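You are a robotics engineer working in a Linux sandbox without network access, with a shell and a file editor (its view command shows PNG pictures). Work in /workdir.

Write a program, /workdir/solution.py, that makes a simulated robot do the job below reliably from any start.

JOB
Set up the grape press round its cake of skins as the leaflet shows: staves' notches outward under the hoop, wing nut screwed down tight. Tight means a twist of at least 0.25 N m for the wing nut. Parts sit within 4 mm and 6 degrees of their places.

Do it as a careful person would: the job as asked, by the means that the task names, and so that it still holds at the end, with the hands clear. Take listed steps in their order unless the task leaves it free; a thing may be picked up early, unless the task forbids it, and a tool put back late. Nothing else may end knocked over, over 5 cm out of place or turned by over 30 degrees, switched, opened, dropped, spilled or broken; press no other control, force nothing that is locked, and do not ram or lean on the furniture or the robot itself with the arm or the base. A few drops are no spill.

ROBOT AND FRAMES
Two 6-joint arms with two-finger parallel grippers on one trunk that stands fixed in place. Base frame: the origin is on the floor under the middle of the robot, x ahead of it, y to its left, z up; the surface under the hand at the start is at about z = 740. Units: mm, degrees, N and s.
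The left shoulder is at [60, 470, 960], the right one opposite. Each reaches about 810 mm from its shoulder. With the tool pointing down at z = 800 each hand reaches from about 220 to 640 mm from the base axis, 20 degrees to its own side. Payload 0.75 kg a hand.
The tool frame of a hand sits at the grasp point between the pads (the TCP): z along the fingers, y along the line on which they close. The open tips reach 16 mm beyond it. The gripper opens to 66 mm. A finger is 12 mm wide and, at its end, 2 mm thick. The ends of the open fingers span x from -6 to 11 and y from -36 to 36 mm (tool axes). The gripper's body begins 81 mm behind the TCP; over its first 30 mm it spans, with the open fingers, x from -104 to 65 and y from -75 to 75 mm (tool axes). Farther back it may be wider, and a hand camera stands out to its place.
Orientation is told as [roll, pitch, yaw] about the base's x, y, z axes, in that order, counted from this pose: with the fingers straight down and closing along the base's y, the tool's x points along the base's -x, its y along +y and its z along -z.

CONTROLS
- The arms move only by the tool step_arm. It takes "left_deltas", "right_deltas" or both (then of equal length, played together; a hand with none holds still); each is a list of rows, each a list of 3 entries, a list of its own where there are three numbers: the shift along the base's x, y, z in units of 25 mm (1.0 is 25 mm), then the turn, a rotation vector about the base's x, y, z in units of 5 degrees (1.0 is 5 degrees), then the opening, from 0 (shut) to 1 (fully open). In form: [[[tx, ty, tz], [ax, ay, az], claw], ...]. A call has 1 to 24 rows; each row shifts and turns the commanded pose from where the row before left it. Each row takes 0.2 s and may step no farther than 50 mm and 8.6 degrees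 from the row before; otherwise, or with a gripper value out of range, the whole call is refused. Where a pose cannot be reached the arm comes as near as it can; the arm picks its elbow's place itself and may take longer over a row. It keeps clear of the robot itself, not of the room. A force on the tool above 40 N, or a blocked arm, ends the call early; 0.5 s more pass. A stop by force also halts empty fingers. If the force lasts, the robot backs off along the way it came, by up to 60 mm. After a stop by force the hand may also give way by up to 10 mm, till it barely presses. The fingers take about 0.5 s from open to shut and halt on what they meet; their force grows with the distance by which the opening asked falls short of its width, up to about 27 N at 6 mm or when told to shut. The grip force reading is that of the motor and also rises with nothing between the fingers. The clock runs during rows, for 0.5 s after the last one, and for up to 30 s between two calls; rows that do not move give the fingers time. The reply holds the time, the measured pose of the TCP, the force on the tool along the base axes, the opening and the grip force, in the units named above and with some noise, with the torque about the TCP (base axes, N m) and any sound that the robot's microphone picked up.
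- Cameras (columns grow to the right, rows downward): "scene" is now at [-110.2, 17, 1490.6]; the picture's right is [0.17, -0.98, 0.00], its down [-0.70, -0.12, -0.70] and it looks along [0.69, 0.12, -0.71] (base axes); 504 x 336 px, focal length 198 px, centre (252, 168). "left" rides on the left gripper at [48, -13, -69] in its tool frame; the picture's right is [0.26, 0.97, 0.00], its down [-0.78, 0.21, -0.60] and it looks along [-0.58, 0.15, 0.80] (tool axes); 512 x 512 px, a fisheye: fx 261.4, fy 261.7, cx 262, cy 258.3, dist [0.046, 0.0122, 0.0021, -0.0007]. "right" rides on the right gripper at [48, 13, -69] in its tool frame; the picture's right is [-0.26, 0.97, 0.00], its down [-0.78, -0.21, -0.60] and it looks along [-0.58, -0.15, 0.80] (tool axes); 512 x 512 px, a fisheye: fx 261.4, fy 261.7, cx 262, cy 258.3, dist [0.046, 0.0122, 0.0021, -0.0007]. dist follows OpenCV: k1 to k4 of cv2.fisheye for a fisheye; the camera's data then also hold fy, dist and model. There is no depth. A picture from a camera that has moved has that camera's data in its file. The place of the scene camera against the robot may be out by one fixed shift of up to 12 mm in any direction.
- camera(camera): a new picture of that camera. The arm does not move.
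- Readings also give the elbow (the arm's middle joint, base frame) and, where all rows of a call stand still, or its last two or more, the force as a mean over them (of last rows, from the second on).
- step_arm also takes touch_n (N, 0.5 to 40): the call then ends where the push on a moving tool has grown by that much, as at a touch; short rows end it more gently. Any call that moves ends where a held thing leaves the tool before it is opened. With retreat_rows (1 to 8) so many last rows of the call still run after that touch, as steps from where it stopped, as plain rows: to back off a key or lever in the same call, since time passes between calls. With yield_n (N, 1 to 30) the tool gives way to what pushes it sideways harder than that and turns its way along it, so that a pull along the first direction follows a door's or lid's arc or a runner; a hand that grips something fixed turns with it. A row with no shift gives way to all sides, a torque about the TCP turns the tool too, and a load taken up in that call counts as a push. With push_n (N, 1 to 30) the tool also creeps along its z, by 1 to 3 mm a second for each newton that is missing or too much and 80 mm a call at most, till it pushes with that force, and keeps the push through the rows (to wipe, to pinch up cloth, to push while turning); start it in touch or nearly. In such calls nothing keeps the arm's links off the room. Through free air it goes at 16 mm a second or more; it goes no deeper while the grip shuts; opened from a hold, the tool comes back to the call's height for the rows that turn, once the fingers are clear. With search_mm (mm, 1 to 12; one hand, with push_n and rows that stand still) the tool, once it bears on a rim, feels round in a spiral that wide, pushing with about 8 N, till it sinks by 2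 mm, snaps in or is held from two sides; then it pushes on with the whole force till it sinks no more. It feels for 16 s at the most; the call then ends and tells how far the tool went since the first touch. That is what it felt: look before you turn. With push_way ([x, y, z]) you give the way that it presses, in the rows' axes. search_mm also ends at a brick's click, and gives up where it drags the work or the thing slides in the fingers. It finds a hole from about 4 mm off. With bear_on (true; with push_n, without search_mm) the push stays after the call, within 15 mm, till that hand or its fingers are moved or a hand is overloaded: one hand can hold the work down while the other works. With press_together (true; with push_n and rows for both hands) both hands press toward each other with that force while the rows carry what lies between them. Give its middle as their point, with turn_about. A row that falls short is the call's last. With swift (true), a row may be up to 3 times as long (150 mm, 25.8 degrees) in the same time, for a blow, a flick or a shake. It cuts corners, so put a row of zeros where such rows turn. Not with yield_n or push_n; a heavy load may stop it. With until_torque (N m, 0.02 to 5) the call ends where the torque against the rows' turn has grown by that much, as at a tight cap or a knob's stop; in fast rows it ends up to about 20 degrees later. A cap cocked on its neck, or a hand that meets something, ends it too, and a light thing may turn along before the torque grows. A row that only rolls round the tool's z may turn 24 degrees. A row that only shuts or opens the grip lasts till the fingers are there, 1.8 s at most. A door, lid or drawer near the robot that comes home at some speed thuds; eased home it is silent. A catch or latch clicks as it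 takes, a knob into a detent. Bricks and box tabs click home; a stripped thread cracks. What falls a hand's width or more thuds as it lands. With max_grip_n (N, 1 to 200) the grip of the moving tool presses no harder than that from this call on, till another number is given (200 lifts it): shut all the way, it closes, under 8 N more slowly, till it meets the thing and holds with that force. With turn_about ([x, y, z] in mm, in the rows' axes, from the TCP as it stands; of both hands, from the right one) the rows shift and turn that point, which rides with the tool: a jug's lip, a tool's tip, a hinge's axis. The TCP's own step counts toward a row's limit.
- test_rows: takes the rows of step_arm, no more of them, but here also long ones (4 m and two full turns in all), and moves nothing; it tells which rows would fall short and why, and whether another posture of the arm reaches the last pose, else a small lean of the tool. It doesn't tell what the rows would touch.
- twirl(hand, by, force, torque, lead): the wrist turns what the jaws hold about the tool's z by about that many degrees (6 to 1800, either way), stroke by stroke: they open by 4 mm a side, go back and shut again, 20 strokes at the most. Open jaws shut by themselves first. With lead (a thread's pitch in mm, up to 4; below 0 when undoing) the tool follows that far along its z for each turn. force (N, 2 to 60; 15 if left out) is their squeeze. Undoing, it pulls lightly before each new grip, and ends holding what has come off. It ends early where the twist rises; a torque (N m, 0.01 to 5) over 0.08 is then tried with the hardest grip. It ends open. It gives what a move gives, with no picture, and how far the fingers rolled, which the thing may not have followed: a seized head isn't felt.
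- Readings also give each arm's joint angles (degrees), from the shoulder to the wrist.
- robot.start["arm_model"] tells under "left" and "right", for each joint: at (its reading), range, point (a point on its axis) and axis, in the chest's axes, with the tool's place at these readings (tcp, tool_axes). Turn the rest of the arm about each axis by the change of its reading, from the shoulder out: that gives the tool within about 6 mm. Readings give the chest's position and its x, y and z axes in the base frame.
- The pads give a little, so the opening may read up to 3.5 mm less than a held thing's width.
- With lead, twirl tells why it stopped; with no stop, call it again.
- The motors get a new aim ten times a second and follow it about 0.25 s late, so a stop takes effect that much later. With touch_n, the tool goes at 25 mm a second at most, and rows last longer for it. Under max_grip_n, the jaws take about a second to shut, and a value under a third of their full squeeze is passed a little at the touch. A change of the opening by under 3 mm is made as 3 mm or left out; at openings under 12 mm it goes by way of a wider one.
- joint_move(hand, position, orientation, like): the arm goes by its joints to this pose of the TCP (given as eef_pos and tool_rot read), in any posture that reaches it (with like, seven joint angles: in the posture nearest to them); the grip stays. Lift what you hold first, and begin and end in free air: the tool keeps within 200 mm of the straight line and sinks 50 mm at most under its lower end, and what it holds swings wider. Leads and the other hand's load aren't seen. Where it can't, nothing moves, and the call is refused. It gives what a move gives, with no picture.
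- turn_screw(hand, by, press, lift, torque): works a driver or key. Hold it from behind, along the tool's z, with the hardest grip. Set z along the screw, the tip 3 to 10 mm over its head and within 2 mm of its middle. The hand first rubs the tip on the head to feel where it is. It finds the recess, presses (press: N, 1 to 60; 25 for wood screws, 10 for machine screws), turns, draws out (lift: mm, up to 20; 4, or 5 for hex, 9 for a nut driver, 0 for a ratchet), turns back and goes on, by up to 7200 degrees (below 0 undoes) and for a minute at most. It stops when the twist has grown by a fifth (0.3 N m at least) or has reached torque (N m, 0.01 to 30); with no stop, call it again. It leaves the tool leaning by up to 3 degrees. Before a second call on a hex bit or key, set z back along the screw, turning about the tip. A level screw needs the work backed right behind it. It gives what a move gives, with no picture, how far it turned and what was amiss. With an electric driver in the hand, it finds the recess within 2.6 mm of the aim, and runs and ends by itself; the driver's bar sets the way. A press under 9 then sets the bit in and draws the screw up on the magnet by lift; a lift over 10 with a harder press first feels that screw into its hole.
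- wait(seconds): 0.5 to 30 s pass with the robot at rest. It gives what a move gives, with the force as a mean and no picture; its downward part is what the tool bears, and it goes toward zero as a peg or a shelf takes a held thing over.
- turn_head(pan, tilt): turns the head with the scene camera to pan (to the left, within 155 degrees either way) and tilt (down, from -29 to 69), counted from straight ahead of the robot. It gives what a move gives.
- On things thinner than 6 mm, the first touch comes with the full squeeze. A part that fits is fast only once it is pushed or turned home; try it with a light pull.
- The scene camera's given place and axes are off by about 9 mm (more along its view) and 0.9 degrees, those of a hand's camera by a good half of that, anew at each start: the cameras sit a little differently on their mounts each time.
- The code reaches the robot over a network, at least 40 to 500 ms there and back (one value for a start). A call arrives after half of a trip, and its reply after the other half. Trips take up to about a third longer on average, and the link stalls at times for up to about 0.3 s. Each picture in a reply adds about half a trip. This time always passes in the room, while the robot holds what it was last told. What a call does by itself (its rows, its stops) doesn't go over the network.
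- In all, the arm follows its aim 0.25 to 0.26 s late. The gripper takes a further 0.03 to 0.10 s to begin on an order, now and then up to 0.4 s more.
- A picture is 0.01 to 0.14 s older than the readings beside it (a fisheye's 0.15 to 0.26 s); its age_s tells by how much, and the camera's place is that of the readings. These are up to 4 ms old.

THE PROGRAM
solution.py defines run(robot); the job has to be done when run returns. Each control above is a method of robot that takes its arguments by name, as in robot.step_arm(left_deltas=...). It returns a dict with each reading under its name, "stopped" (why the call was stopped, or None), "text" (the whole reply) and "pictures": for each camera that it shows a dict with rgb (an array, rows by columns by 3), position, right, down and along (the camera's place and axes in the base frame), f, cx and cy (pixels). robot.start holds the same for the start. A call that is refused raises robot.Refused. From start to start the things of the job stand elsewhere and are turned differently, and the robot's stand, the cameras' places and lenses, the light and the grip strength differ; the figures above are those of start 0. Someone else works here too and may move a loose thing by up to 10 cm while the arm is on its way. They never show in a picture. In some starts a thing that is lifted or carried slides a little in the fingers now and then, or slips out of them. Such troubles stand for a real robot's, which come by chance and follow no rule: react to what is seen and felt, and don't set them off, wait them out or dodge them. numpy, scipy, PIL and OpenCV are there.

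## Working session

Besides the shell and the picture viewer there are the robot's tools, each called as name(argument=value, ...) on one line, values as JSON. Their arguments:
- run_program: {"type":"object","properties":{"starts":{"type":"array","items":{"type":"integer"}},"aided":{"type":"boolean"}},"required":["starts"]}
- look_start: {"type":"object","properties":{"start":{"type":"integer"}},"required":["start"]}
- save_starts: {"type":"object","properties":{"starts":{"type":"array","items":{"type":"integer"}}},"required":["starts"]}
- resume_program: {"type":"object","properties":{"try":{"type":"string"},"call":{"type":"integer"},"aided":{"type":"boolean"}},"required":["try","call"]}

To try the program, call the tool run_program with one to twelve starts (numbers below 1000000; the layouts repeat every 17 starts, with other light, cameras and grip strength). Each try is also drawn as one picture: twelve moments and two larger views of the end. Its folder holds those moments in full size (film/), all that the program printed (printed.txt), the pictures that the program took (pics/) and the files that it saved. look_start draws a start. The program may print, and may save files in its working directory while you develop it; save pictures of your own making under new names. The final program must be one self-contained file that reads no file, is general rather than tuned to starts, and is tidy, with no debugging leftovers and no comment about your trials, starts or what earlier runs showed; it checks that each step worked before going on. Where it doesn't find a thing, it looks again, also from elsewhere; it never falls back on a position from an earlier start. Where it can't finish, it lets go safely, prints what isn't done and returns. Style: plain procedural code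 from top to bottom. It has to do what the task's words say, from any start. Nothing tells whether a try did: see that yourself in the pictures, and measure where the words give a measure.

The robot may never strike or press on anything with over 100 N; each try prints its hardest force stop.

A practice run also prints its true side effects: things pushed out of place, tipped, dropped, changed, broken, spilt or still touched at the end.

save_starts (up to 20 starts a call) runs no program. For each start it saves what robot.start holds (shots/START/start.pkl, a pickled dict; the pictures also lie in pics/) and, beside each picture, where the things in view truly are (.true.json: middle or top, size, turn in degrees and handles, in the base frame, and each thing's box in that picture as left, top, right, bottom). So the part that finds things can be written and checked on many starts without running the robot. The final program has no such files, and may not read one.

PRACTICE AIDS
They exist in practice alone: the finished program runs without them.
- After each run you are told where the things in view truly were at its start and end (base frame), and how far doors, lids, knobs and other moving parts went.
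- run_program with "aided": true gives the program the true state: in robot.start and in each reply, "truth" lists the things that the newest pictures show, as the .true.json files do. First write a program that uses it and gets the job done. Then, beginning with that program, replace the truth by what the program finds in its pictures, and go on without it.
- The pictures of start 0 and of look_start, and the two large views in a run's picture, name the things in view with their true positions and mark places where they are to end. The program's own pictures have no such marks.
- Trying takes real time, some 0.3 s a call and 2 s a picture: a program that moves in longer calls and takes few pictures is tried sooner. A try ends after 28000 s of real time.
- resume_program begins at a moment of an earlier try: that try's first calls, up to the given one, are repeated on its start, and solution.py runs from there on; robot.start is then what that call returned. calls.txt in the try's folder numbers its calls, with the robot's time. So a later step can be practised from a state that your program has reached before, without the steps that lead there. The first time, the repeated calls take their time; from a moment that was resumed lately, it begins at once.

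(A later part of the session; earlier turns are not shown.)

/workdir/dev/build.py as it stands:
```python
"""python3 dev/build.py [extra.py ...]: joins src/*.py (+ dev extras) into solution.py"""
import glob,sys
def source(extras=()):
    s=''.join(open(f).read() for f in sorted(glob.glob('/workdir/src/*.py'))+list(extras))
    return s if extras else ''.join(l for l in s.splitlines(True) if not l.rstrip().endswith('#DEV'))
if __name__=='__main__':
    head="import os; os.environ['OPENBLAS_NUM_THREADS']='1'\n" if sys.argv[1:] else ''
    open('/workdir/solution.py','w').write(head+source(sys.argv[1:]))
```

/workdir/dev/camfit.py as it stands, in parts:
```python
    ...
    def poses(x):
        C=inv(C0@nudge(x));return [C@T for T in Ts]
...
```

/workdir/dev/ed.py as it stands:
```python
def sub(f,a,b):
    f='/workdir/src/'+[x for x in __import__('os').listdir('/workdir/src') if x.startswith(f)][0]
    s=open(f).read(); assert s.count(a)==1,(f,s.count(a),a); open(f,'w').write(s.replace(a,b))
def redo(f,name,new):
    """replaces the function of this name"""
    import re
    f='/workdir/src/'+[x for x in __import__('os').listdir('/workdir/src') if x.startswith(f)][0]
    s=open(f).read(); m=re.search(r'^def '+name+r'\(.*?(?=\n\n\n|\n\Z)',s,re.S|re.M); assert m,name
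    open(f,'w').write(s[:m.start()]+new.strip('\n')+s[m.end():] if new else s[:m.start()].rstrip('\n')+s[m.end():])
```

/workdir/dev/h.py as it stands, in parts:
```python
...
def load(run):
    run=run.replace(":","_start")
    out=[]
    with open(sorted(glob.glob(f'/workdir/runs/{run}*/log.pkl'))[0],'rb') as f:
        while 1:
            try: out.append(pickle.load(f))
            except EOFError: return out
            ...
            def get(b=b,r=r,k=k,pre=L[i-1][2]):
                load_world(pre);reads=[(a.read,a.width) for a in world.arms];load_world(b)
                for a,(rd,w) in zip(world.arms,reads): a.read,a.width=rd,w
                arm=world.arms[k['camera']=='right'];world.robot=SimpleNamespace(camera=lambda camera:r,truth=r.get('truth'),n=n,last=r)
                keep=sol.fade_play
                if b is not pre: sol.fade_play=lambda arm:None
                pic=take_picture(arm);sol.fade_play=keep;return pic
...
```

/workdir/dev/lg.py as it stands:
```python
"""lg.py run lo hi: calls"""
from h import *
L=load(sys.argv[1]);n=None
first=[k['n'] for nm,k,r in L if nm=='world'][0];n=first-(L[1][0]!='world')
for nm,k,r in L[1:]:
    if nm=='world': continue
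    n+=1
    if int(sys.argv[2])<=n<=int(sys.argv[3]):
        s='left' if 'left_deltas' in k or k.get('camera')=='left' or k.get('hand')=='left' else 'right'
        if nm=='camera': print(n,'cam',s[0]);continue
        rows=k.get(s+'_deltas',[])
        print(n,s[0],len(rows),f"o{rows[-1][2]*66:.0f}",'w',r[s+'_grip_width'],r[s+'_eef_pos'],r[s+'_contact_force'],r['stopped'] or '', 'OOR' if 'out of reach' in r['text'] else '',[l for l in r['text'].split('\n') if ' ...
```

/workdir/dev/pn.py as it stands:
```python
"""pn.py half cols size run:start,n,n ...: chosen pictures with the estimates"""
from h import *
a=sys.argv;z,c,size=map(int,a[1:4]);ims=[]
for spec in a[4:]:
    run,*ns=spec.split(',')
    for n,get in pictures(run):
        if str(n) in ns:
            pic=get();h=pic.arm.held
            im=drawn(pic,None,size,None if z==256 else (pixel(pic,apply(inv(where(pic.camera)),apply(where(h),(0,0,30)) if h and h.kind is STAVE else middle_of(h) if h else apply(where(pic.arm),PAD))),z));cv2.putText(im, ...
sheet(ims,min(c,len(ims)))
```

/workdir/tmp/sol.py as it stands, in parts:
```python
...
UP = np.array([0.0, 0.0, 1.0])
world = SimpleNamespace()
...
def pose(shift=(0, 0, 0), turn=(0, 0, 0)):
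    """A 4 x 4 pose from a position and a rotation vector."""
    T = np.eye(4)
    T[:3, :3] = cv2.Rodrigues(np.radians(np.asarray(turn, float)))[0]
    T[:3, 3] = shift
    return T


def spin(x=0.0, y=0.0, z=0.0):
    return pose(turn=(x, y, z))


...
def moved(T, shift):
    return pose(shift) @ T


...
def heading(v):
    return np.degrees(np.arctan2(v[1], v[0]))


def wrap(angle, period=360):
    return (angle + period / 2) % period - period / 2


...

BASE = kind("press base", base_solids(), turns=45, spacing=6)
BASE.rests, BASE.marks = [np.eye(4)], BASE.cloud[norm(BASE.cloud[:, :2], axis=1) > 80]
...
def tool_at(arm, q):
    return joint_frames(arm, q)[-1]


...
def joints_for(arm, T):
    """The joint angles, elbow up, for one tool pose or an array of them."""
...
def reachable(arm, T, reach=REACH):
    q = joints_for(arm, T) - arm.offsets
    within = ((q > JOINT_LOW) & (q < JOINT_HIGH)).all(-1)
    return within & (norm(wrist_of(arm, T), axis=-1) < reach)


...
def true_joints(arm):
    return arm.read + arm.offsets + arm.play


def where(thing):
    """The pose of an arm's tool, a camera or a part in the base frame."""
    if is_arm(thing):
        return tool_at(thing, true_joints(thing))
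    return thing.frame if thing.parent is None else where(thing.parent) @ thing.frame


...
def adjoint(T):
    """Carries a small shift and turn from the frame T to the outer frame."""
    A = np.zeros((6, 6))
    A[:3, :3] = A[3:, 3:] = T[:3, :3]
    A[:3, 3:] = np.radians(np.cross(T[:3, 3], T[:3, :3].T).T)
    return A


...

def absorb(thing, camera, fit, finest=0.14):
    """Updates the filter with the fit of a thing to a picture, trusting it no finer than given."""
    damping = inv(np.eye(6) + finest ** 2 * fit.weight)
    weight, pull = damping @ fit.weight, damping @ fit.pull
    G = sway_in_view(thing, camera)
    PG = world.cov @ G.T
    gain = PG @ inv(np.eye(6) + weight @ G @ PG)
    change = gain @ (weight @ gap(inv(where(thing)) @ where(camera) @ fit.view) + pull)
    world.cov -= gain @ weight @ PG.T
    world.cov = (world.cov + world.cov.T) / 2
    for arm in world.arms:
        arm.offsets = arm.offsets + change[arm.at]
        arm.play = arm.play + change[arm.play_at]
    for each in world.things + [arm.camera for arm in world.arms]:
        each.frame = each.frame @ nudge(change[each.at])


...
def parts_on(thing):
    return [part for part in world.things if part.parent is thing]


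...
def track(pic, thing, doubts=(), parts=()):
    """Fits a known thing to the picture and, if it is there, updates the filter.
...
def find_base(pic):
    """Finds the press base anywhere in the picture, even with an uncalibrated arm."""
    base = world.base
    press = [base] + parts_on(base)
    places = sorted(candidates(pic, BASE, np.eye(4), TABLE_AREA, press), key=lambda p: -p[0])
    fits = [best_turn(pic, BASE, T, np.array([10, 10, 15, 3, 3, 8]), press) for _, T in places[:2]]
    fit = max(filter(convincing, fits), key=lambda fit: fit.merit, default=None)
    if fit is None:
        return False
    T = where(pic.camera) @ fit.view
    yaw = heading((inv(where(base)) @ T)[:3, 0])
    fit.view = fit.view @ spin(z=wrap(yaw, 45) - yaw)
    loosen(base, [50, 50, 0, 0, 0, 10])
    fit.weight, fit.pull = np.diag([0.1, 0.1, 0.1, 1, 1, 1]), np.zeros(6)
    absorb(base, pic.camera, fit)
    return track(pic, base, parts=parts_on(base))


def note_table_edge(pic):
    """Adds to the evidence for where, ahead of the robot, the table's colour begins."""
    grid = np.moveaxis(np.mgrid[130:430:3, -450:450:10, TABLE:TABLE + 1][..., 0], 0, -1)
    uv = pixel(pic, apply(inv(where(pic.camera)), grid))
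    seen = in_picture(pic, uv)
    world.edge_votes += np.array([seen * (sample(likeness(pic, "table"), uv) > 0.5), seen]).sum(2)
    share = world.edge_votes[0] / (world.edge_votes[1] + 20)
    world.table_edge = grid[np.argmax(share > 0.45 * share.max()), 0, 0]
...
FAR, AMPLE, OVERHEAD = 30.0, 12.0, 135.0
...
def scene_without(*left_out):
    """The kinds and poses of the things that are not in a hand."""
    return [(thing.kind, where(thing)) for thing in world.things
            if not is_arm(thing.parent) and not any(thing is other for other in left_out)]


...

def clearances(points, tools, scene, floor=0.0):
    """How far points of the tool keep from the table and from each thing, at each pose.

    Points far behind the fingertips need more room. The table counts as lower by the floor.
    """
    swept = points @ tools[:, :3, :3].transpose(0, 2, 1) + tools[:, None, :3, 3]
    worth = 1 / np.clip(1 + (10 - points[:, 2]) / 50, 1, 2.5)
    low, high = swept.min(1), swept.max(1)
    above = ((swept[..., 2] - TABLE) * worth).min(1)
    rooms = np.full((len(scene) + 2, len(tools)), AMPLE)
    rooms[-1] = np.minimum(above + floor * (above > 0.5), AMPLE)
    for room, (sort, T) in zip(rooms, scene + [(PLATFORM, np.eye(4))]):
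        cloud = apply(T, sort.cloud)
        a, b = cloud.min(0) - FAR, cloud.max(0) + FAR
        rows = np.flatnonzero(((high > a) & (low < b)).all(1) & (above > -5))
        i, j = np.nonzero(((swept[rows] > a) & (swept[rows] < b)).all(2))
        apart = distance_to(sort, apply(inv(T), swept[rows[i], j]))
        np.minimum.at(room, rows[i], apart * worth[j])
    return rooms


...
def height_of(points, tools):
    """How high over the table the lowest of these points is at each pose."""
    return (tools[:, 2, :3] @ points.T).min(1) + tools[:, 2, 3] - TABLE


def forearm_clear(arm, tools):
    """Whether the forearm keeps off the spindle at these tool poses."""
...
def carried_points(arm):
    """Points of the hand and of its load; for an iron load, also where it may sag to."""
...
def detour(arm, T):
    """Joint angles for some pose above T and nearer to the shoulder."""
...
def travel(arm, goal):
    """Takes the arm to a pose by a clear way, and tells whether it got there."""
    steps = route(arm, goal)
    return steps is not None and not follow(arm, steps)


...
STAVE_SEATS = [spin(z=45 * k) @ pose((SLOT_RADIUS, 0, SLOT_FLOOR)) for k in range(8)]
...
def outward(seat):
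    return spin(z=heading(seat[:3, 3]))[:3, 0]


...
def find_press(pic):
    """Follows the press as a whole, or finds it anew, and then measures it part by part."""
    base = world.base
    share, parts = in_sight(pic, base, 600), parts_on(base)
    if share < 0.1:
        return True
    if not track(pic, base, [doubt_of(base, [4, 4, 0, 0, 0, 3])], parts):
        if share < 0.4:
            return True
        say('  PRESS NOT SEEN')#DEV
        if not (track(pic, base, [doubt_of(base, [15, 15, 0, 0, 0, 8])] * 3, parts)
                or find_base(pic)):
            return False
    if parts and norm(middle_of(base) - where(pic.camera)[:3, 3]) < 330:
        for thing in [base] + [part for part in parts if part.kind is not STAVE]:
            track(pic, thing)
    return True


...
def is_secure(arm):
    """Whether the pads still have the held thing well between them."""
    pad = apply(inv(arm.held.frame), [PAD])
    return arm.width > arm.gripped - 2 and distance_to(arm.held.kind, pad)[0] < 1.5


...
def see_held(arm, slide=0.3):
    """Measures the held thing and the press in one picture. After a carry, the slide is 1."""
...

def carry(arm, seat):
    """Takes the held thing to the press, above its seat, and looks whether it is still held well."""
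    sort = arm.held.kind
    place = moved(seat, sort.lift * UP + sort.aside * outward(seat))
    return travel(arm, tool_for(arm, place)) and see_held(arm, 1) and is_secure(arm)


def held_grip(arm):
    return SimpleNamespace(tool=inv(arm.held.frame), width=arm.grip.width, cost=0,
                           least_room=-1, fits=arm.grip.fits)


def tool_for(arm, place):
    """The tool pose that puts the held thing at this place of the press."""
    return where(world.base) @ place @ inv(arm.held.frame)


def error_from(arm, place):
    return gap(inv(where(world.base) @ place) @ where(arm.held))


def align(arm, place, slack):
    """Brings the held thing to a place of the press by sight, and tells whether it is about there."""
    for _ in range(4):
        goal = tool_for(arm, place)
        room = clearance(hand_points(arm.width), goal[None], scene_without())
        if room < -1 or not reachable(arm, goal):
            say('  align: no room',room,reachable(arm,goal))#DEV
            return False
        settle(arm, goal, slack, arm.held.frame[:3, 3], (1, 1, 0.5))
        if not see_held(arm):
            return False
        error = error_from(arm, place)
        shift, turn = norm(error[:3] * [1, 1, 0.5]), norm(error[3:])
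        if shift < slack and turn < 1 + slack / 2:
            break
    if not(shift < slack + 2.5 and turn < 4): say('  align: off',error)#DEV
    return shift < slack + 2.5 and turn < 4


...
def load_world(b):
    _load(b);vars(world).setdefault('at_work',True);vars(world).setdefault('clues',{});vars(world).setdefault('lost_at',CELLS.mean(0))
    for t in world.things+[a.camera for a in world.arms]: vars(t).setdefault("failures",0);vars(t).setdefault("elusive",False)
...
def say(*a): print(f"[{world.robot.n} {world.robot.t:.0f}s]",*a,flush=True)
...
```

```bash
cd /workdir/dev; head -12 ../runs/044_start99/out.txt | cut -c1-200; python3 lg.py 044:99 38 60 | cut -c1-160; python3 lg.py 044:98 430 437 | cut -c1-200; python3 lg.py 044:98 505 530 | cut -c1-160;  python3 lg.py 044:98 545 604 | grep cam | tr '\n' ' '
```

```text
[41 123s] checkpoint stave0
[41 123s] stave right 7 lean 45.0 way 0 0 22 cost 5.8  [362.9 -28.5 791. ]
[54 168s]   pick False 0.0 [-0.6  0.  -0.8 -0.   0.   0. ]
[54 168s]   LOST
[56 172s] stave right 7 lean 45.0 way 0 0 22 cost 5.4  [375.   56.1 791.1]
[69 194s]   pick True 5.9 [-1.3 -0.3 -0.4  0.  -0.2  0.3]
[85 225s]   entry -1 1 [ 0.4  7.5 13.2] [-1.1  1.5 12. ] [-1.  -1.1  9. ] [ 2.7  0.6 -3.6] 4.1 1.3 felt 1.3 True [ 0.3 -0.   1.2]
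[88 229s]   seated? [ 0.1  0.1  0.3 -0.3 -0.2 -0.9] ('true-base', array([61.,  3., 77.]), 3.0, 0, 'est', array([61.2,  2.7, 77.3]))
[88 229s] checkpoint stave1
[88 229s] stave left 7 lean 0.0 way 0 0 22 cost 8.8 stop [322.4  86.7 791.1]
[104 278s]   pick True 5.9 [-0.4  0.8  0.8  0.2  0.2 -0.4]
[115 295s]   before release [-0.4  0.   0.1  0.   0.1 -0. ] [ 3.7 -4.1 -2.3]
38 cam r
39 r 24 o66 w 66.0 [369.8, -458.8, 897.4] [3.9, 0.6, -0.1]   
40 r 3 o66 w 66.0 [369.6, -458.7, 897.3] [2.6, -0.2, -1.0]   
41 cam r
42 r 3 o29 w 29.0 [368.6, -459.5, 898.1] [1.7, 0.1, 0.7]   
43 r 24 o29 w 29.0 [345.2, -33.7, 884.7] [-0.5, -2.1, 0.8]   
44 r 1 o29 w 29.0 [345.3, -33.6, 884.6] [-1.3, -2.7, 1.9]   
45 r 3 o29 w 29.0 [345.3, -33.5, 884.6] [-0.9, -2.3, 1.9]   
46 cam r
47 r 3 o29 w 29.0 [345.7, -29.4, 863.7] [-1.7, -1.4, 1.4]   
48 cam r
49 r 3 o29 w 29.0 [346.7, -31.2, 845.5] [0.5, 0.3, 2.5]   
50 cam r
51 r 2 o29 w 29.0 [346.3, -30.8, 839.3] [0.4, -0.2, 1.1]   
52 r 3 o0 w 5.9 [345.8, -29.9, 839.2] [1.1, 1.0, 4.0]   
53 r 3 o0 w 5.9 [345.7, -29.9, 839.2] [-0.3, -0.3, 3.7]   
54 r 7 o0 w 0.0 [344.0, -27.9, 884.8] [0.6, 0.6, -2.9] stopped in row 7 (right hand): the held thing left the tool; the commanded pose is now the measured one  
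55 r 3 o20 w 20.0 [344.2, -27.9, 884.9] [-0.2, -0.2, -0.8]   
56 r 7 o20 w 20.0 [344.3, -26.8, 927.9] [0.0, 1.8, -2.5]   
57 r 3 o20 w 20.0 [344.9, -26.1, 930.5] [0.6, 1.6, -1.9]   
58 r 22 o20 w 20.0 [375.5, 51.0, 899.0] [0.4, -0.2, 1.6]   
59 r 3 o29 w 29.0 [376.4, 50.7, 898.0] [0.3, 0.6, 1.2]   
60 cam r
430 r 3 o0 w 13.2 [527.6, -262.4, 770.9] [-3.0, -1.1, 0.5]   
431 r 3 o0 w 13.2 [527.7, -262.4, 770.8] [-3.0, -1.2, 1.7]   
432 r 7 o0 w 13.2 [527.4, -261.8, 814.7] [0.7, 0.8, -3.4]   
433 cam r
434 r 24 o0 w 0.0 [498.3, -267.4, 1016.5] [0.0, 0.9, -1.3] stopped in row 12 (right hand): the held thing left the tool; the commanded pose is now the measured one  
435 r 3 o20 w 20.1 [498.1, -267.5, 1016.6] [-0.3, -0.1, -0.6]   
436 r 7 o20 w 20.1 [499.3, -266.2, 1058.6] [-6.8, -3.3, -3.9]   
437 r 24 o20 w 20.1 [483.0, -258.3, 915.7] [5.1, 2.8, -0.4]   
505 r 3 o66 w 66.0 [602.3, -259.5, 910.8] [5.7, 0.5, -0.1]   
506 cam r
507 r 24 o66 w 66.0 [317.5, -414.0, 1093.4] [3.3, 0.3, 1.1]   
508 r 9 o66 w 66.0 [253.8, -439.3, 1087.5] [3.2, 0.7, 1.2]   
509 l 24 o66 w 66.0 [541.3, 440.5, 901.1] [-3.4, 0.9, 0.6]   
510 l 3 o66 w 66.0 [541.5, 440.5, 901.2] [-4.4, 0.6, 0.4]   
511 cam l
512 l 24 o66 w 66.0 [256.6, 439.8, 1089.2] [2.4, 0.1, 0.2]   
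513 r 3 o44 w 42.9 [252.3, -440.3, 1086.8] [2.3, 0.3, 0.8]   
514 r 24 o44 w 42.9 [515.9, -387.7, 891.3] [-6.4, -1.4, 0.5]   
515 r 9 o44 w 42.9 [538.9, -378.6, 820.0] [-4.2, -2.0, 1.4]   
516 r 3 o44 w 42.9 [539.1, -378.6, 820.0] [-4.7, -1.4, 0.9]   
517 cam r
518 r 4 o44 w 42.9 [533.5, -375.7, 797.5] [1.7, -0.1, 0.9]   
519 cam r
520 r 3 o44 w 42.9 [532.8, -376.0, 778.4] [1.1, 0.3, 1.2]   
521 cam r
522 r 2 o44 w 42.9 [533.5, -376.5, 774.5] [-4.1, -0.8, 2.0]   
523 r 3 o0 w 13.2 [534.3, -376.6, 774.2] [-7.0, -1.6, 1.8]   
524 r 3 o0 w 13.2 [534.4, -376.6, 774.2] [-6.5, -2.5, 2.0]   
525 r 7 o0 w 13.2 [534.2, -377.0, 819.5] [1.3, 0.6, -2.4]   
526 cam r
527 r 24 o0 w 13.2 [404.7, -103.5, 1149.5] [0.1, 0.4, -2.5]   
528 r 12 o0 w 13.2 [447.6, -53.1, 933.5] [-0.1, 0.4, 0.9]   
529 cam r
530 r 4 o0 w 13.2 [448.5, -75.8, 907.1] [4.7, 7.4, -1.2]   
545 cam r 549 cam r 554 cam l 558 cam r 561 cam r 564 cam r 567 cam r 570 cam r 573 cam r 576 cam r 580 cam l 583 cam l 586 cam l 589 cam l 594 cam r 597 cam r 600 cam r 603 cam r 
```

```bash
cd /workdir; sed -n 351,402p src/d_vision.py; sed -n 422,546p src/d_vision.py; sed -n 575,625p src/d_vision.py
```

```text
CELLS = np.mgrid[200:780:35, -620:621:35, TABLE + 15:TABLE + 16].reshape(3, -1).T
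ASKEW = [4, 4, 4, 7, 7, 7]


def unexplained(pic, stuff, leaving):
    """The likeness to a stuff, made neutral where the hand and known things are."""
    image = likeness(pic, stuff, 1).copy()
    to_camera = inv(where(pic.camera))
    scene = [(thing.kind.solids, to_camera @ where(thing)) for thing in world.things
             if not any(thing is other for other in leaving)]
    mask = np.zeros(image.shape, "u1")
    for solids, T in scene + [(pic.hand, inv(pic.camera.frame))]:
        for solid in solids:
            if solid.stuff == "rack" and stuff == "oak":
                continue
            points = apply(T, np.linspace(solid.edges[:, 0], solid.edges[:, 1], 6).reshape(-1, 3))
            points = points[points[:, 2] > 0]
            if len(points):
                cv2.fillConvexPoly(mask, cv2.convexHull(pixel(pic, points).astype("i4")), 1)
    image[cv2.dilate(mask, np.ones((3, 3))) > 0] = 0.25
    return image


def candidates(pic, sort, rest, area, leaving=()):
    """Places on the table where the colours suggest a thing of this kind."""
    cell = max(3.0, sort.radius / 25)
    xs, ys = np.arange(area[0], area[1], cell), np.arange(area[2], area[3], cell)
    middle = apply(rest, sort.middle) * [1, 1, 0]
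    body = apply(rest, sort.marks) - middle
    levels = np.quantile(body[:, 2], [0.15, 0.4, 0.65, 0.9])
    layer_of = np.abs(body[:, 2:] - levels).argmin(1)
    image, to_camera = unexplained(pic, sort.stuff, leaving), inv(where(pic.camera))
    layers = []
    for level in levels:
        grid = np.stack(np.meshgrid(xs, ys, [TABLE + level], indexing="ij"), -1)[:, :, 0]
        uv = pixel(pic, apply(to_camera, grid))
        layers.append(np.where(in_picture(pic, uv), sample(image, uv), 0.1).astype("f4"))
    half = int(sort.radius / cell) + 2
    yaws = np.arange(0, sort.turns, 15)
    scores = np.zeros((len(yaws), len(xs), len(ys)), "f4")
    for score, yaw in zip(scores, yaws):
        cells = np.round(apply(spin(z=yaw), body)[:, :2] / cell).astype(int) + half
        for k, layer in enumerate(layers):
            kernel = np.zeros((2 * half + 1,) * 2, "f4")
            np.add.at(kernel, tuple(cells[layer_of == k].T), 1 / len(body))
            score += cv2.filter2D(layer, -1, kernel, borderType=cv2.BORDER_CONSTANT)
    best = scores.max(0)
    peaks = np.argwhere((best == cv2.dilate(best, np.ones((9, 9)))) & (best > 0.42))
    return [(best[i, j], pose((xs[i], ys[j], TABLE), (0, 0, yaws[scores[:, i, j].argmax()]))
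             @ moved(rest, -middle)) for i, j in peaks]


def clues_in(pic, sort):
    """What a picture tells of a missing thing: the depth of the known scene, the likeness to its
    stuff where no known thing accounts for that, and places where its middle may be."""
    eye = where(pic.camera)
    uv = np.stack(np.meshgrid(*[np.arange(1.5, side, 4) for side in pic.size]), -1)
    rays = sight(pic, uv.reshape(-1, 2))
    table = prism(rect(world.table_edge, *TABLE_AREA[1:]), TABLE - 20, TABLE, "table")
    scene = [(pic.hand, inv(pic.camera.frame)), ([table], inv(eye))]
    scene += [(thing.kind.solids, inv(eye) @ where(thing)) for thing in world.things]
    depth, _, stuff, _ = cast(scene, rays)
    alike = np.isin(stuff, ["", "oak", "dark"] if sort in (STAVE, BLOCK) else ["", sort.stuff])
    alike = cv2.dilate(alike.reshape(uv.shape[:2]).astype("u1"), np.ones((2, 2))) > 0
    image = np.where(alike | ~in_picture(pic, uv), 0.2, sample(likeness(pic, sort.stuff, 1.5), uv))
    odds = cv2.blur(image, (3, 3)).ravel() ** 4 * (depth > 110) * (depth < range_of(sort)) + 1e-12
    some = world.dice.choice(len(rays), 5000, p=odds / odds.sum())
    far = depth[some] - world.dice.uniform(0, 1, len(some)) ** 2 * sort.radius - 5
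    return SimpleNamespace(pic=pic, to_camera=inv(eye), image=image, middles=apply(
        eye, rays[some] * far[:, None]), depth=depth.reshape(image.shape).astype("f4"))


def colour_at(clue, points):
    """The likeness that a picture shows at these points, or a neutral one where they are hidden."""
    local = apply(clue.to_camera, points).astype("f4")
    uv = (pixel(clue.pic, local) - 1.5) / 4
    return np.where(norm(local, axis=-1) < sample(clue.depth, uv) + 4, sample(clue.image, uv), 0.2)


def askew_fits(pic, sort):
    """Fits of a thing that may have fallen anywhere and anyhow, led by the last few pictures."""
    clues = world.clues[sort.name] = world.clues.get(sort.name, [])[-3:] + [clues_in(pic, sort)]
    body = sort.cloud[::len(sort.cloud) // 45] - sort.middle
    shells = np.vstack([body * (1 - 3 / np.ptp(body, 0)), body * (1 + 18 / np.ptp(body, 0))])
    weights = np.repeat([1, -0.8], len(body)) / len(body)

    def score(middles, turns):
        points = middles[:, None] + shells @ turns.as_matrix().swapaxes(1, 2)
        return sum(colour_at(clue, points) for clue in clues) @ weights

    middles = clues[-1].middles
    turns = Rotation.from_quat(world.dice.normal(size=(len(middles), 4)))
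    best = np.argsort(-score(middles, turns))[:30]
    for spread in (10, 7, 5, 3, 2):
        parents = np.repeat(best, 50)
        steps = world.dice.normal(0, spread, (len(parents), 6))
        steps[::50] = 0
        middles = middles[parents] + steps[:, :3]
        turns = Rotation.from_rotvec(np.radians(3 * steps[:, 3:])) * turns[parents]
        scores = score(middles, turns)
        best = scores.reshape(-1, 50).argmax(1) + np.arange(0, len(parents), 50)
    fits = []
    for index in best[np.argsort(-scores[best])[:8]]:
        T = pose(middles[index], np.degrees(turns[index].as_rotvec())) @ pose(-sort.middle)
        fits.append(fit_shape(pic, sort.solids, clues[-1].to_camera @ T,
                              upright_spread(sort, T, ASKEW), occluders(pic, sort, T)))
    return [fit for fit in fits if fit and fit.merit > 30]


def overlaps(sort, T, thing):
    points = apply(inv(where(thing)) @ T, sort.cloud[::5])
    return (distance_to(thing.kind, points) < 1).mean() > 0.3


def mistaken(pic, sort, T, merit):
    """Whether what was taken for a lying stave fits better as a block, or the other way round."""
    if sort not in (STAVE, BLOCK) or (sort is STAVE and T[2, 2] > 0.9):
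        return False
    other, rests = (BLOCK, BLOCK.rests) if sort is STAVE else (STAVE, STAVE.rests[1:])
    shifts = [(apply(T, sort.middle) - apply(rest, other.middle)) * [1, 1, 0] for rest in rests]
    fits = [best_turn(pic, other, moved(rest, shift + TABLE * UP), np.array([6, 6, 2, 0.7, 0.7, 8]))
            for rest, shift in zip(rests, shifts)]
    return any(fit.merit > merit for fit in fits if fit)


def seek(pic, sort, wanted):
    """Adds up to so many new things of this kind that the picture shows."""
    camera, area = where(pic.camera), (world.table_edge, *TABLE_AREA[1:])
    places = sorted(((score - 0.1 * (rest is not sort.rests[0]), T) for rest in sort.rests
                     for score, T in candidates(pic, sort, rest, area)
                     if norm(T[:3, 3] - camera[:3, 3]) < range_of(sort)), key=lambda p: -p[0])
    doubt = max(5, sort.radius / 12)
    fits = [best_turn(pic, sort, T, np.array([doubt, doubt, 2, 0.7, 0.7, 8]))
            for _, T in places[:2 * wanted + 3]]
    may_have_fallen = world.at_work and sort.grips
    fits += askew_fits(pic, sort) if may_have_fallen else []
    for fit in sorted((fit for fit in fits if convincing(fit, 0.56)), key=lambda fit: -fit.merit):
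        T = camera @ fit.view
        on_table = apply(T, sort.middle)[0] > world.table_edge
        free = not any(overlaps(sort, T, thing) for thing in world.things)
        if wanted and on_table and free and not mistaken(pic, sort, T, fit.merit):
            thing = new_thing(sort, T)
            world.things.append(thing)
            if may_have_fallen:
                put(thing, T, None, ASKEW)
            else:
                put(thing, resting(sort, T), None, [1.6 * doubt, 1.6 * doubt, 0.3, 0.2, 0.2, 4])
            if track(pic, thing):
                wanted -= 1
            else:
                world.things.pop()


def range_of(sort):
    """How far off a thing of this kind can still be made out."""
    return 380 + 2.5 * sort.radius + 300 * (sort is JUG)


def nearest_rest(sort, T):
    return max(sort.rests, key=lambda R: R[2, :3] @ T[2, :3])


def resting(sort, T):
    """The pose nearest to T in which the thing lies squarely on the table."""
    rest = nearest_rest(sort, T)
    level = spin(z=heading((T @ inv(rest))[:3, 0])) @ rest
    shift = apply(T, sort.middle) - apply(level, sort.middle)
    return moved(level, (shift[0], shift[1], TABLE))


def lies_flat(thing):
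    """Whether a loose thing lies squarely on the table."""
    T = where(thing)
    off = gap(inv(resting(thing.kind, T) @ pose(thing.kind.middle)) @ T @ pose(thing.kind.middle))
    return norm(off[:3]) < 2.5 and norm(off[3:]) < 4


def in_sight(pic, thing, farthest):
    """The share of a thing that the picture should show."""
    T = where(thing)
    points = apply(inv(where(pic.camera)) @ T, thing.kind.cloud[::len(thing.kind.cloud) // 40])
    distance = norm(points, axis=1)
    framed = in_picture(pic, pixel(pic, points)) & (distance < farthest)
    if not framed.any():
        return 0.0
    others = occluders(pic, thing.kind, T, [thing] + parts_on(thing))
    depth = cast(others, points / distance[:, None])[0]
    return (framed & (depth > distance - 3)).mean()


def things_of(sort):
    return [thing for thing in world.things if thing.kind is sort]


def seated(sort):
    return [part for part in parts_on(world.base) if part.kind is sort]


def loose_parts(sort=None):
    return [thing for thing in world.things
            if thing.kind.grips and thing.parent is None and sort in (None, thing.kind)]


def forget(thing):
    """Gives a thing up as gone. It will be sought first about where it was."""
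    world.things = [other for other in world.things if other is not thing]
    world.unseen |= norm((CELLS - middle_of(thing))[:, :2], axis=1) < 170
    world.searched, world.lost_at = False, np.r_[middle_of(thing)[:2], TABLE + 50]


def take_stock(pic):
    """Follows the known things in a picture, drops those that are gone, and seeks the missing."""
    eye = where(pic.camera)[:3, 3]
    for thing in sorted(world.things, key=lambda thing: norm(middle_of(thing) - eye)):
        if thing.kind is BASE or thing.parent is not None:
            continue
        share = in_sight(pic, thing, range_of(thing.kind))
        if share > 0.4 and not track(pic, thing) and share > 0.7:
            thing.misses += 1
        twins = [other for other in things_of(thing.kind) if other is not thing
                 and overlaps(thing.kind, where(thing), other)]
        if twins or thing.misses >= min(thing.sightings, 2):
            forget(thing)
    note_table_edge(pic)
    for sort, count in STOCK:
        missing = count - sum(thing.sightings > 1 for thing in things_of(sort))
        if missing > 0:
            seek(pic, sort, missing)
```

```bash
cd /workdir/dev; python3 pn.py 256 2 512 044:98,517,561,564 044:99,392; cat drop.py; cat res.py; cat full.py
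```

```text
# practice only: lets parts go in the middle of a carry, to exercise the recovery
_send,_travel=send,travel
chance=np.random.default_rng(int(os.getcwd().split('start')[-1])) if (os:=__import__('os')) else 0
dropping=[False,0]
def travel(arm,goal):
    dropping[0]=arm.held is not None and dropping[1]<4 and chance.random()<(.13 if arm.held.kind is STAVE else .22)
    try: return _travel(arm,goal)
    finally: dropping[0]=False
def send(arm,rows,**o):
    if not dropping[0]: return _send(arm,rows,**o)
    dropping[0]=False;dropping[1]+=1;k=max(1,int(len(rows)*chance.random()**1.5))
    say('DROP',arm.held.kind.name,k,len(rows),'from',middle_of(arm.held))
    wide=(arm.grip.width+14)/OPEN;still=[[0,0,0],[0,0,0]]
    for r in rows[k:][::-1]: arm.command=pose(arm.command[:3,3]-25*np.array(r[0]))@pose(turn=-5*np.array(r[1]))@pose(-arm.command[:3,3])@arm.command
    _send(arm,rows[:k-1]+[rows[k-1][:2]+[wide]]+[still+[wide]]*3+[still+[0]]*5);say('  dropped at',middle_of(arm.held))
    arm.way,arm.adrift=np.zeros(6),True;arm.command=tool_at(arm,arm.read-trailing(arm,arm.read))
    return 'the thing left the tool'
import os,json
def run(robot):
    ck,steps=json.load(open('/workdir/dev/res.json'))[os.getcwd().split('start')[-1]]
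    t0=time.time();so=sys.stdout;sys.stdout=open('out.txt','w')
    try:
        resume(robot,ck)
        for s in steps: say(s,eval(s))
    except Exception: traceback.print_exc(file=sys.stdout)
    say(true_press());say('real',round(time.time()-t0));sys.stdout=so
    print(''.join(open('out.txt').readlines()[-3:])[-400:])
import traceback
_run,_fill,_pick,_set_down=run,fill,pick,set_down
def pick(plan):
    ok=_pick(plan);say('  pick',ok,plan.arm.width,gap(plan.arm.held.frame@plan.grip.tool) if plan.arm.held else '');return ok
def set_down(arm,spot):
    ok=_set_down(arm,spot);say('  set down',ok,spot[:2,3]);return ok
def fill(sort,seats):
    save(sort.name.split()[-1]+str(sum(t.parent is world.base for t in things_of(sort))))
    ok=_fill(sort,seats)
    if not ok: say('FAILED',sort.name)
    return ok
def run(robot):
    robot=Recorder(robot);robot.prev=None;t0=time.time();so=sys.stdout;sys.stdout=open('out.txt','w')
    try: _run(robot)
    except Exception: traceback.print_exc(file=sys.stdout)
    say(true_press());say('real',round(time.time()-t0),'cpu',round(time.process_time()));sys.stdout=so
    print(''.join(open('out.txt').readlines()[-3:])[-500:])
```

View /workdir/tmp/a.png

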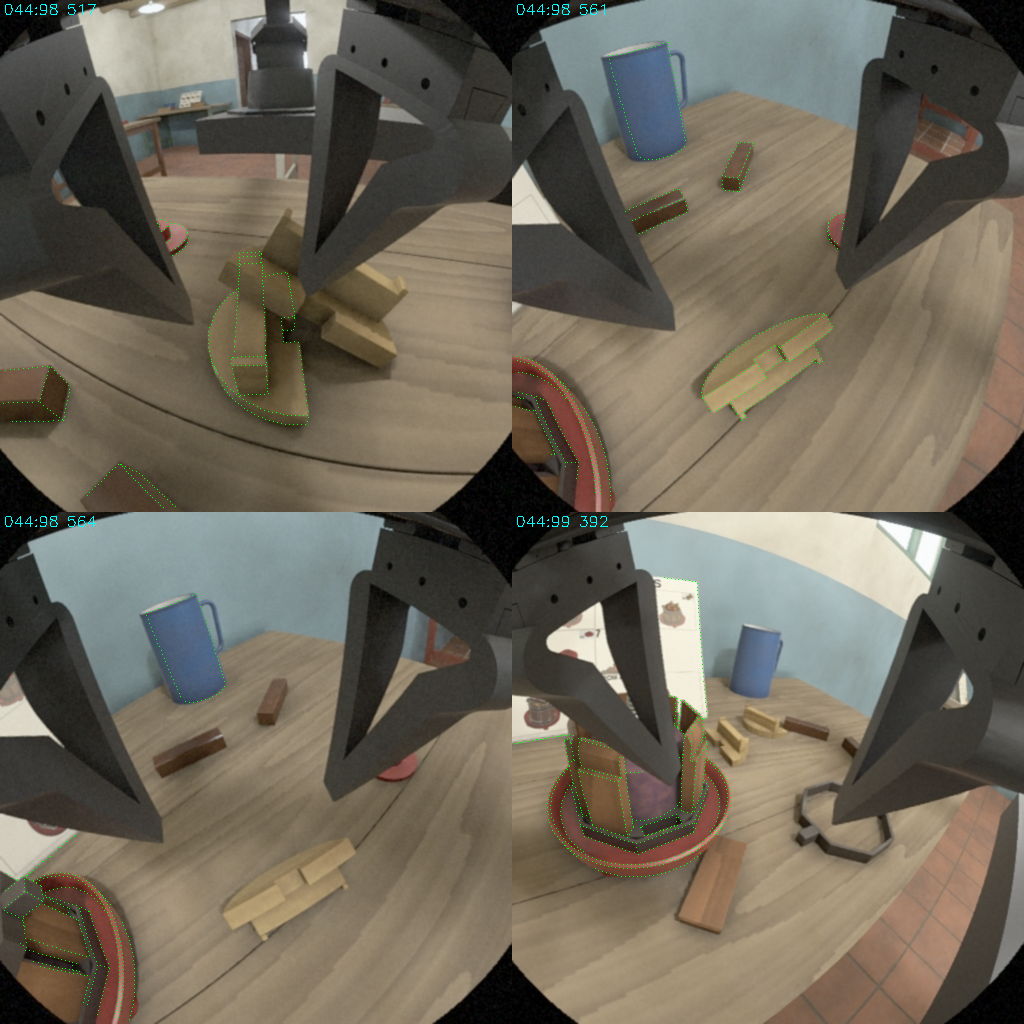

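```bash
cd /workdir/dev; cat ../runs/044_start104/printed.txt | tail -12 | cut -c1-400; ls ../runs/044_start104; cat > by.py <<'EOF'
from h import *
import os
seen={}
for d in sorted(glob.glob('/workdir/runs/03[3-7]_start*')+glob.glob('/workdir/runs/044_start*')):
    run=os.path.basename(d)
    if int(run.split('start')[1])%17 in seen and run[:3]+run[9:] not in('03451','03769'): continue
    seen[int(run.split('start')[1])%17]=1
    out=[]
    for name,k,r in load(run+''):
        if name=='world': n=k['n'];continue
        for t in r.get('truth') or []:
            if t['name']=='press base' and (not out or norm(np.subtract(out[-1][0],t['centre']))>25): out.append((t['centre'],t['yaw']))
    print(run,[(c[:2],y) for c,y in out])
EOF
python3 by.py
```

```text
Not done: the staves, the hoop, the boards, the blocks, the plate, starting the nut, tightening the nut, keeping the blocks even
[720 1584s] base [ 485. -103.] -95.0 est[-1.3 -0.8] 60/0 61/0 62/0
[720 1584s] real 2042 cpu 433

calls.txt
ck_stave0.pkl
ck_stave1.pkl
ck_stave2.pkl
ck_stave3.pkl
film
film.png
log.pkl
out.txt
pics
printed.txt
solution.py
033_start34 [([419.0, 3.0], -100.0)]
033_start37 [([474.0, -27.0], -89.0)]
033_start38 [([500.0, -39.0], 80.0)]
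033_start39 [([522.0, 55.0], 180.0)]
033_start40 [([474.0, -84.0], -92.0)]
033_start41 [([499.0, -86.0], 3.0)]
033_start44 [([483.0, 46.0], -170.0)]
033_start48 [([508.0, -42.0], -87.0)]
034_start51 [([419.0, 3.0], -100.0), ([498.0, 1.0], -100.0)]
034_start52 [([451.0, -44.0], -88.0)]
034_start53 [([367.0, -8.0], -94.0)]
034_start59 [([415.0, -8.0], -2.0)]
034_start60 [([535.0, 10.0], -90.0), ([516.0, -9.0], -90.0)]
034_start62 [([435.0, -90.0], -90.0)]
034_start63 [([461.0, -22.0], -98.0)]
034_start64 [([474.0, -107.0], -1.0)]
034_start66 [([421.0, -38.0], -90.0)]
034_start67 [([420.0, 103.0], -90.0)]
037_start69 [([451.0, -44.0], -88.0), ([486.0, -114.0], -89.0)]
```

```bash
cd /workdir/dev; cat ed.py; cat > e45.py <<'EOF'
from ed import *
# ---- routes
sub('f','''def clearances(points, tools, scene, floor=0.0):
    """How far points of the tool keep from the table and from each thing, at each pose.

    Points far behind the fingertips need more room. The table counts as lower by the floor.
    """''','''def clearances(points, tools, scene, floor=0.0, wary=1.0):
    """How far points of the tool keep from the table and from each thing, at each pose.

    Points far behind the fingertips need more room, and so do all if wary is over 1.
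    The table counts as lower by the floor.
    """''')
sub('f','np.clip(1 + (10 - points[:, 2]) / 50, 1, 2.5)','np.clip(1 + (10 - points[:, 2]) / 50, wary, 2.5)')
redo('f','route','''def ways_to(arm, goal):
    """Many ways to a pose, the shortest first: a cost for the length, joint angles, tool poses."""
    here, start, end = where(arm), true_joints(arm), joints_for(arm, goal)
    corners, ways = [[start, end]], []
    for _ in range(30):
        first, last = detour(arm, here), detour(arm, goal)
        corners += [[start, first, end], [start, last, end], [start, first, last, end]]
    for steps in map(joint_steps, corners):
        tools = np.array([tool_at(arm, q) for q in steps])
        length = norm(np.diff(tools[:, :3, 3], axis=0), axis=1).sum()
        ways.append((len(steps) / 20 + length / 300, steps, tools))
    return sorted(ways, key=lambda way: way[0])


def route(arm, goal):
    """A short way that keeps clear of everything and, if it can, well clear and above it."""
    points, scene, ends = carried_points(arm), scene_without(), np.array([where(arm), goal])
    heights, best, least, tried = height_of(points, ends), None, np.inf, 0
    at_ends = {wary: clearances(points, ends, scene, wary=wary) for wary in (1, 2.5)}

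    def lack(tools, away, wary):
        given = np.minimum(at_ends[wary], np.maximum(at_ends[wary].min(0), 3))[:, None]
        needed = np.minimum((given - 1 + norm(away, axis=2) / 10).min(2), AMPLE)
        return np.maximum(needed - clearances(points, tools, scene, wary=wary), 0).max(1)

    for cost, steps, tools in ways_to(arm, goal):
        away = tools[:, None, :3, 3] - ends[:, :3, 3]
        high = np.minimum((heights - 15 + norm(away[..., :2], axis=2)).min(1), OVERHEAD)
        cost += max((high - height_of(points, tools)).max(), 0) / 25
        if cost < least - tried / 8 and forearm_clear(arm, tools).all():
            worst = lack(tools, away, 1).max()
            if worst < 3:
                cost, tried = cost + worst + lack(tools, away, 2.5).sum() / 2, tried + 1
                if cost < least:
                    best, least = steps, cost
    return best
''')
sub('f','''    steps = route(arm, goal)
    return steps''','''    steps = route(arm, goal) if reachable(arm, goal) else None
    return steps''')
# ---- carry, align
redo('i','carry','''def carry(arm, seat):
    """Takes the held thing above its seat, by a new route if the press has been moved meanwhile,
    and looks whether it is still held well."""
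    sort = arm.held.kind
    place = moved(seat, sort.lift * UP + sort.aside * outward(seat))
    for _ in range(3):
        if not (travel(arm, tool_for(arm, place)) and see_held(arm, 1) and is_secure(arm)):
            return False
        if norm((tool_for(arm, place) - where(arm))[:2, 3]) < 25:
            return True
        say('  carry again',error_from(arm,place))#DEV
    return False
''')
sub('i','''        if shift < slack and turn < 1 + slack / 2:
            break''','''        if shift > 15 or (shift < slack and turn < 1 + slack / 2):
            break''')
# ---- base yaw
sub('c','''def absorb(''','''def turn_axes(thing, turn):
    """Gives a thing other axes, in which it looks the same."""
    A = adjoint(inv(turn))
    thing.frame = thing.frame @ turn
    world.cov[thing.at] = A @ world.cov[thing.at]
    world.cov[:, thing.at] = world.cov[:, thing.at] @ A.T


def absorb(''')
sub('d','''    absorb(base, pic.camera, fit)
    return track(pic, base, parts=parts_on(base))
''','''    absorb(base, pic.camera, fit)
    found = track(pic, base, parts=parts_on(base))
    square_base()
    return found


def square_base():
    """Of the base's eight like turns, takes the one that is about square to the robot."""
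    yaw = heading(where(world.base)[:3, 0])
    turn_axes(world.base, spin(z=wrap(yaw, 45) - yaw))
''')
sub('h','''                or find_base(pic)):
            return False
''','''                or find_base(pic)):
            return False
        square_base()
''')
EOF
python3 e45.py && echo ok
```

```text
def sub(f,a,b):
    f='/workdir/src/'+[x for x in __import__('os').listdir('/workdir/src') if x.startswith(f)][0]
    s=open(f).read(); assert s.count(a)==1,(f,s.count(a),a); open(f,'w').write(s.replace(a,b))
def redo(f,name,new):
    """replaces the function of this name"""
    import re
    f='/workdir/src/'+[x for x in __import__('os').listdir('/workdir/src') if x.startswith(f)][0]
    s=open(f).read(); m=re.search(r'^def '+name+r'\(.*?(?=\n\n\n|\n\Z)',s,re.S|re.M); assert m,name
    open(f,'w').write(s[:m.start()]+new.strip('\n')+s[m.end():] if new else s[:m.start()].rstrip('\n')+s[m.end():])
ok
```

```bash
cd /workdir/dev; cat > rt1.py <<'EOF'
from h import *
L=load('044:104')
for i,(nm,k,r) in enumerate(L):
    if nm=='camera' and L[i-1][1].get('n')==139: pre,shot=L[i-1][2],r
old=open('/workdir/tmp/src_044/f_clear.py').read();old=old[old.index('def route'):old.index('def travel')].replace('def route','def old_route');exec(old,vars(sol))
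for fn in (sol.old_route,route):
  for seed in range(6):
    load_world(pre);world.robot=SimpleNamespace(camera=lambda camera:shot,truth=shot['truth'],n=0,t=0,last=shot);arm=world.arms[1]
    see_held(arm,1)
    if seed: world.dice=np.random.default_rng(seed)
    seat=STAVE_SEATS[7];goal=tool_for(arm,moved(seat,42*UP+12*outward(seat)))
    t=time.process_time();st=fn(arm,goal);t=time.process_time()-t
    fine=np.array([tool_at(arm,a+s*(b-a)) for a,b in zip(st,st[1:]) for s in (0,.25,.5,.75)]);P=carried_points(arm)
    sp=where(world.base)[:3,3];W=P@fine[:,:3,:3].transpose(0,2,1)+fine[:,None,:3,3]-sp
    d=np.hypot(np.maximum(norm(W[...,:2],axis=2)-7.5,0),np.maximum(W[...,2]-201,0)).min()
    print(fn.__name__,len(st),'spindle',d.round(1),'top',fine[:,2,3].max().round(),round(t,2))
EOF
python3 rt1.py
```

```text
old_route 18 spindle 0.0 top 1055.0 0.44
old_route 21 spindle 24.1 top 1084.0 0.62
old_route 19 spindle 37.9 top 1004.0 0.53
old_route 27 spindle 25.1 top 1025.0 0.94
old_route 20 spindle 14.0 top 993.0 0.52
old_route 22 spindle 22.5 top 1072.0 0.48
route 29 spindle 40.7 top 1021.0 0.96
route 27 spindle 36.6 top 1046.0 0.95
route 24 spindle 39.7 top 1007.0 0.82
route 31 spindle 40.7 top 1051.0 1.11
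route 24 spindle 41.1 top 1100.0 1.07
route 30 spindle 40.1 top 1039.0 0.99
```

```bash
cd /workdir/dev; grep -n -E "block|LOST|NO PLAN" ../runs/037_start73/out.txt | cut -c1-230 | tail -14; grep -n "BLOCK" ../src/d_vision.py ../src/h_look.py | cut -c1-160; grep -n -B1 -A3 -E "DROP (block|hoop|wing|pressure|half)" ../runs/04[01]_start*/out.txt | cut -c1-200 | head -70
```

```text
101:[624 1188s] checkpoint block1
102:[624 1188s] block right 24 lean 50.0 turn 0 cost 6.3  [ 582.4 -422.9  752. ]
104:[641 1219s]   LOST
105:[649 1233s] block NO PLAN [array([ 534.6, -452.8,  757.8])]
106:[652 1237s] block NO PLAN [array([ 534.8, -452.6,  757.5])]
107:[665 1265s] block right 24 lean 50.0 turn 0 cost 6.1  [ 538.6 -450.2  752.5]
109:[683 1294s]   LOST
110:[691 1310s] block right 24 lean 50.0 turn 0 cost 6.1  [ 534.6 -451.4  754.7]
115:[735 1388s]   blocks [-2.7 -1.2  0.9] [-5.4  0.3  0.9] block(-20.0,5.0,148,1,180) block(24.0,-3.0,148,-1,0)
117:[756 1435s]   blocks [-2.8 -1.4  0.9] [-0.9  0.5  2.6] block(-20.0,1.0,148,2,180) block(24.0,-3.0,148,-1,0)
119:[782 1488s]   blocks [ 1.3 -1.3 -0.5] [-0.7  0.6  2.9] block(-20.0,1.0,148,2,180) block(23.0,1.0,148,-1,0)
128:[821 1573s]   blocks [ 1.8 -1.7 -0.4] [-1.7  1.2  2.5] block(-20.0,1.0,148,2,180) block(23.0,1.0,148,-1,0)
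140:[1034 2030s]   blocks [ 1.9 -0.8 -0.8] [-1.3  0.6  2.3] block(-20.0,2.0,148,2,180) block(23.0,2.0,148,-1,0)
142:[1036 2039s] base [520.  57.] 180.0 est[1.8 3.2] 61/0 62/0 61/0 61/0 61/0 62/0 61/0 61/0 hoop(0.0,1.0,115,0,0) board(0.0,-26.0,120,0,0) block(-20.0,2.0,148,2,180) board(0.0,29.0,120,0,0) block(23.0,2.0,148,-1,0) plate(-1.0,1.0
../src/d_vision.py:432:    alike = np.isin(stuff, ["", "oak", "dark"] if sort in (STAVE, BLOCK) else ["", sort.stuff])
../src/d_vision.py:486:    if sort not in (STAVE, BLOCK) or (sort is STAVE and T[2, 2] > 0.9):
../src/d_vision.py:488:    other, rests = (BLOCK, BLOCK.rests) if sort is STAVE else (STAVE, STAVE.rests[1:])
../runs/041_start86/out.txt-52-[358 890s]   pick True 4.2 [ 0.1 -0.6  0.5 -0.6  0.5  0.4]
../runs/041_start86/out.txt:53:[358 890s] DROP hoop 5 36 from [ 361.9 -285.8  790.6]
../runs/041_start86/out.txt-54-[359 895s]   dropped at [ 380.3 -268.3  841.9]
../runs/041_start86/out.txt-55-[359 895s]   LOST
../runs/041_start86/out.txt-56-[368 915s] hoop right 4.8 lean 20.0 way 0 0 22 cost 1.8  [ 374.4 -276.1  748.8]
--
../runs/041_start86/out.txt-111-[672 1500s]   pick True 31.2 [ 0.9 -0.  -1.  -0.2  0.3  0.4]
../runs/041_start86/out.txt:112:[672 1500s] DROP wing nut 15 21 from [621.8 260.6 800.2]
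../runs/041_start86/out.txt-113-[673 1507s]   dropped at [516.3  60.4 950. ]
../runs/041_start86/out.txt-114-[673 1507s]   LOST
../runs/041_start86/out.txt-115-[696 1566s] wing nut left 32.2 lean 35.0 way 0 0 22 cost 3.1  [379.6 105.9 757.3]
--
../runs/041_start88/out.txt-111-[665 1315s]   pick True 33.0 [-0.2 -0.1 -0.4  0.3  0.   0.3]
../runs/041_start88/out.txt:112:[665 1315s] DROP pressure plate 25 29 from [ 438.5 -393.   793.5]
../runs/041_start88/out.txt-113-[667 1324s]   dropped at [ 505.9  -27.5 1040.4]
../runs/041_start88/out.txt-114-[667 1324s]   LOST
../runs/041_start88/out.txt-115-[736 1504s] pressure plate NO PLAN []
```

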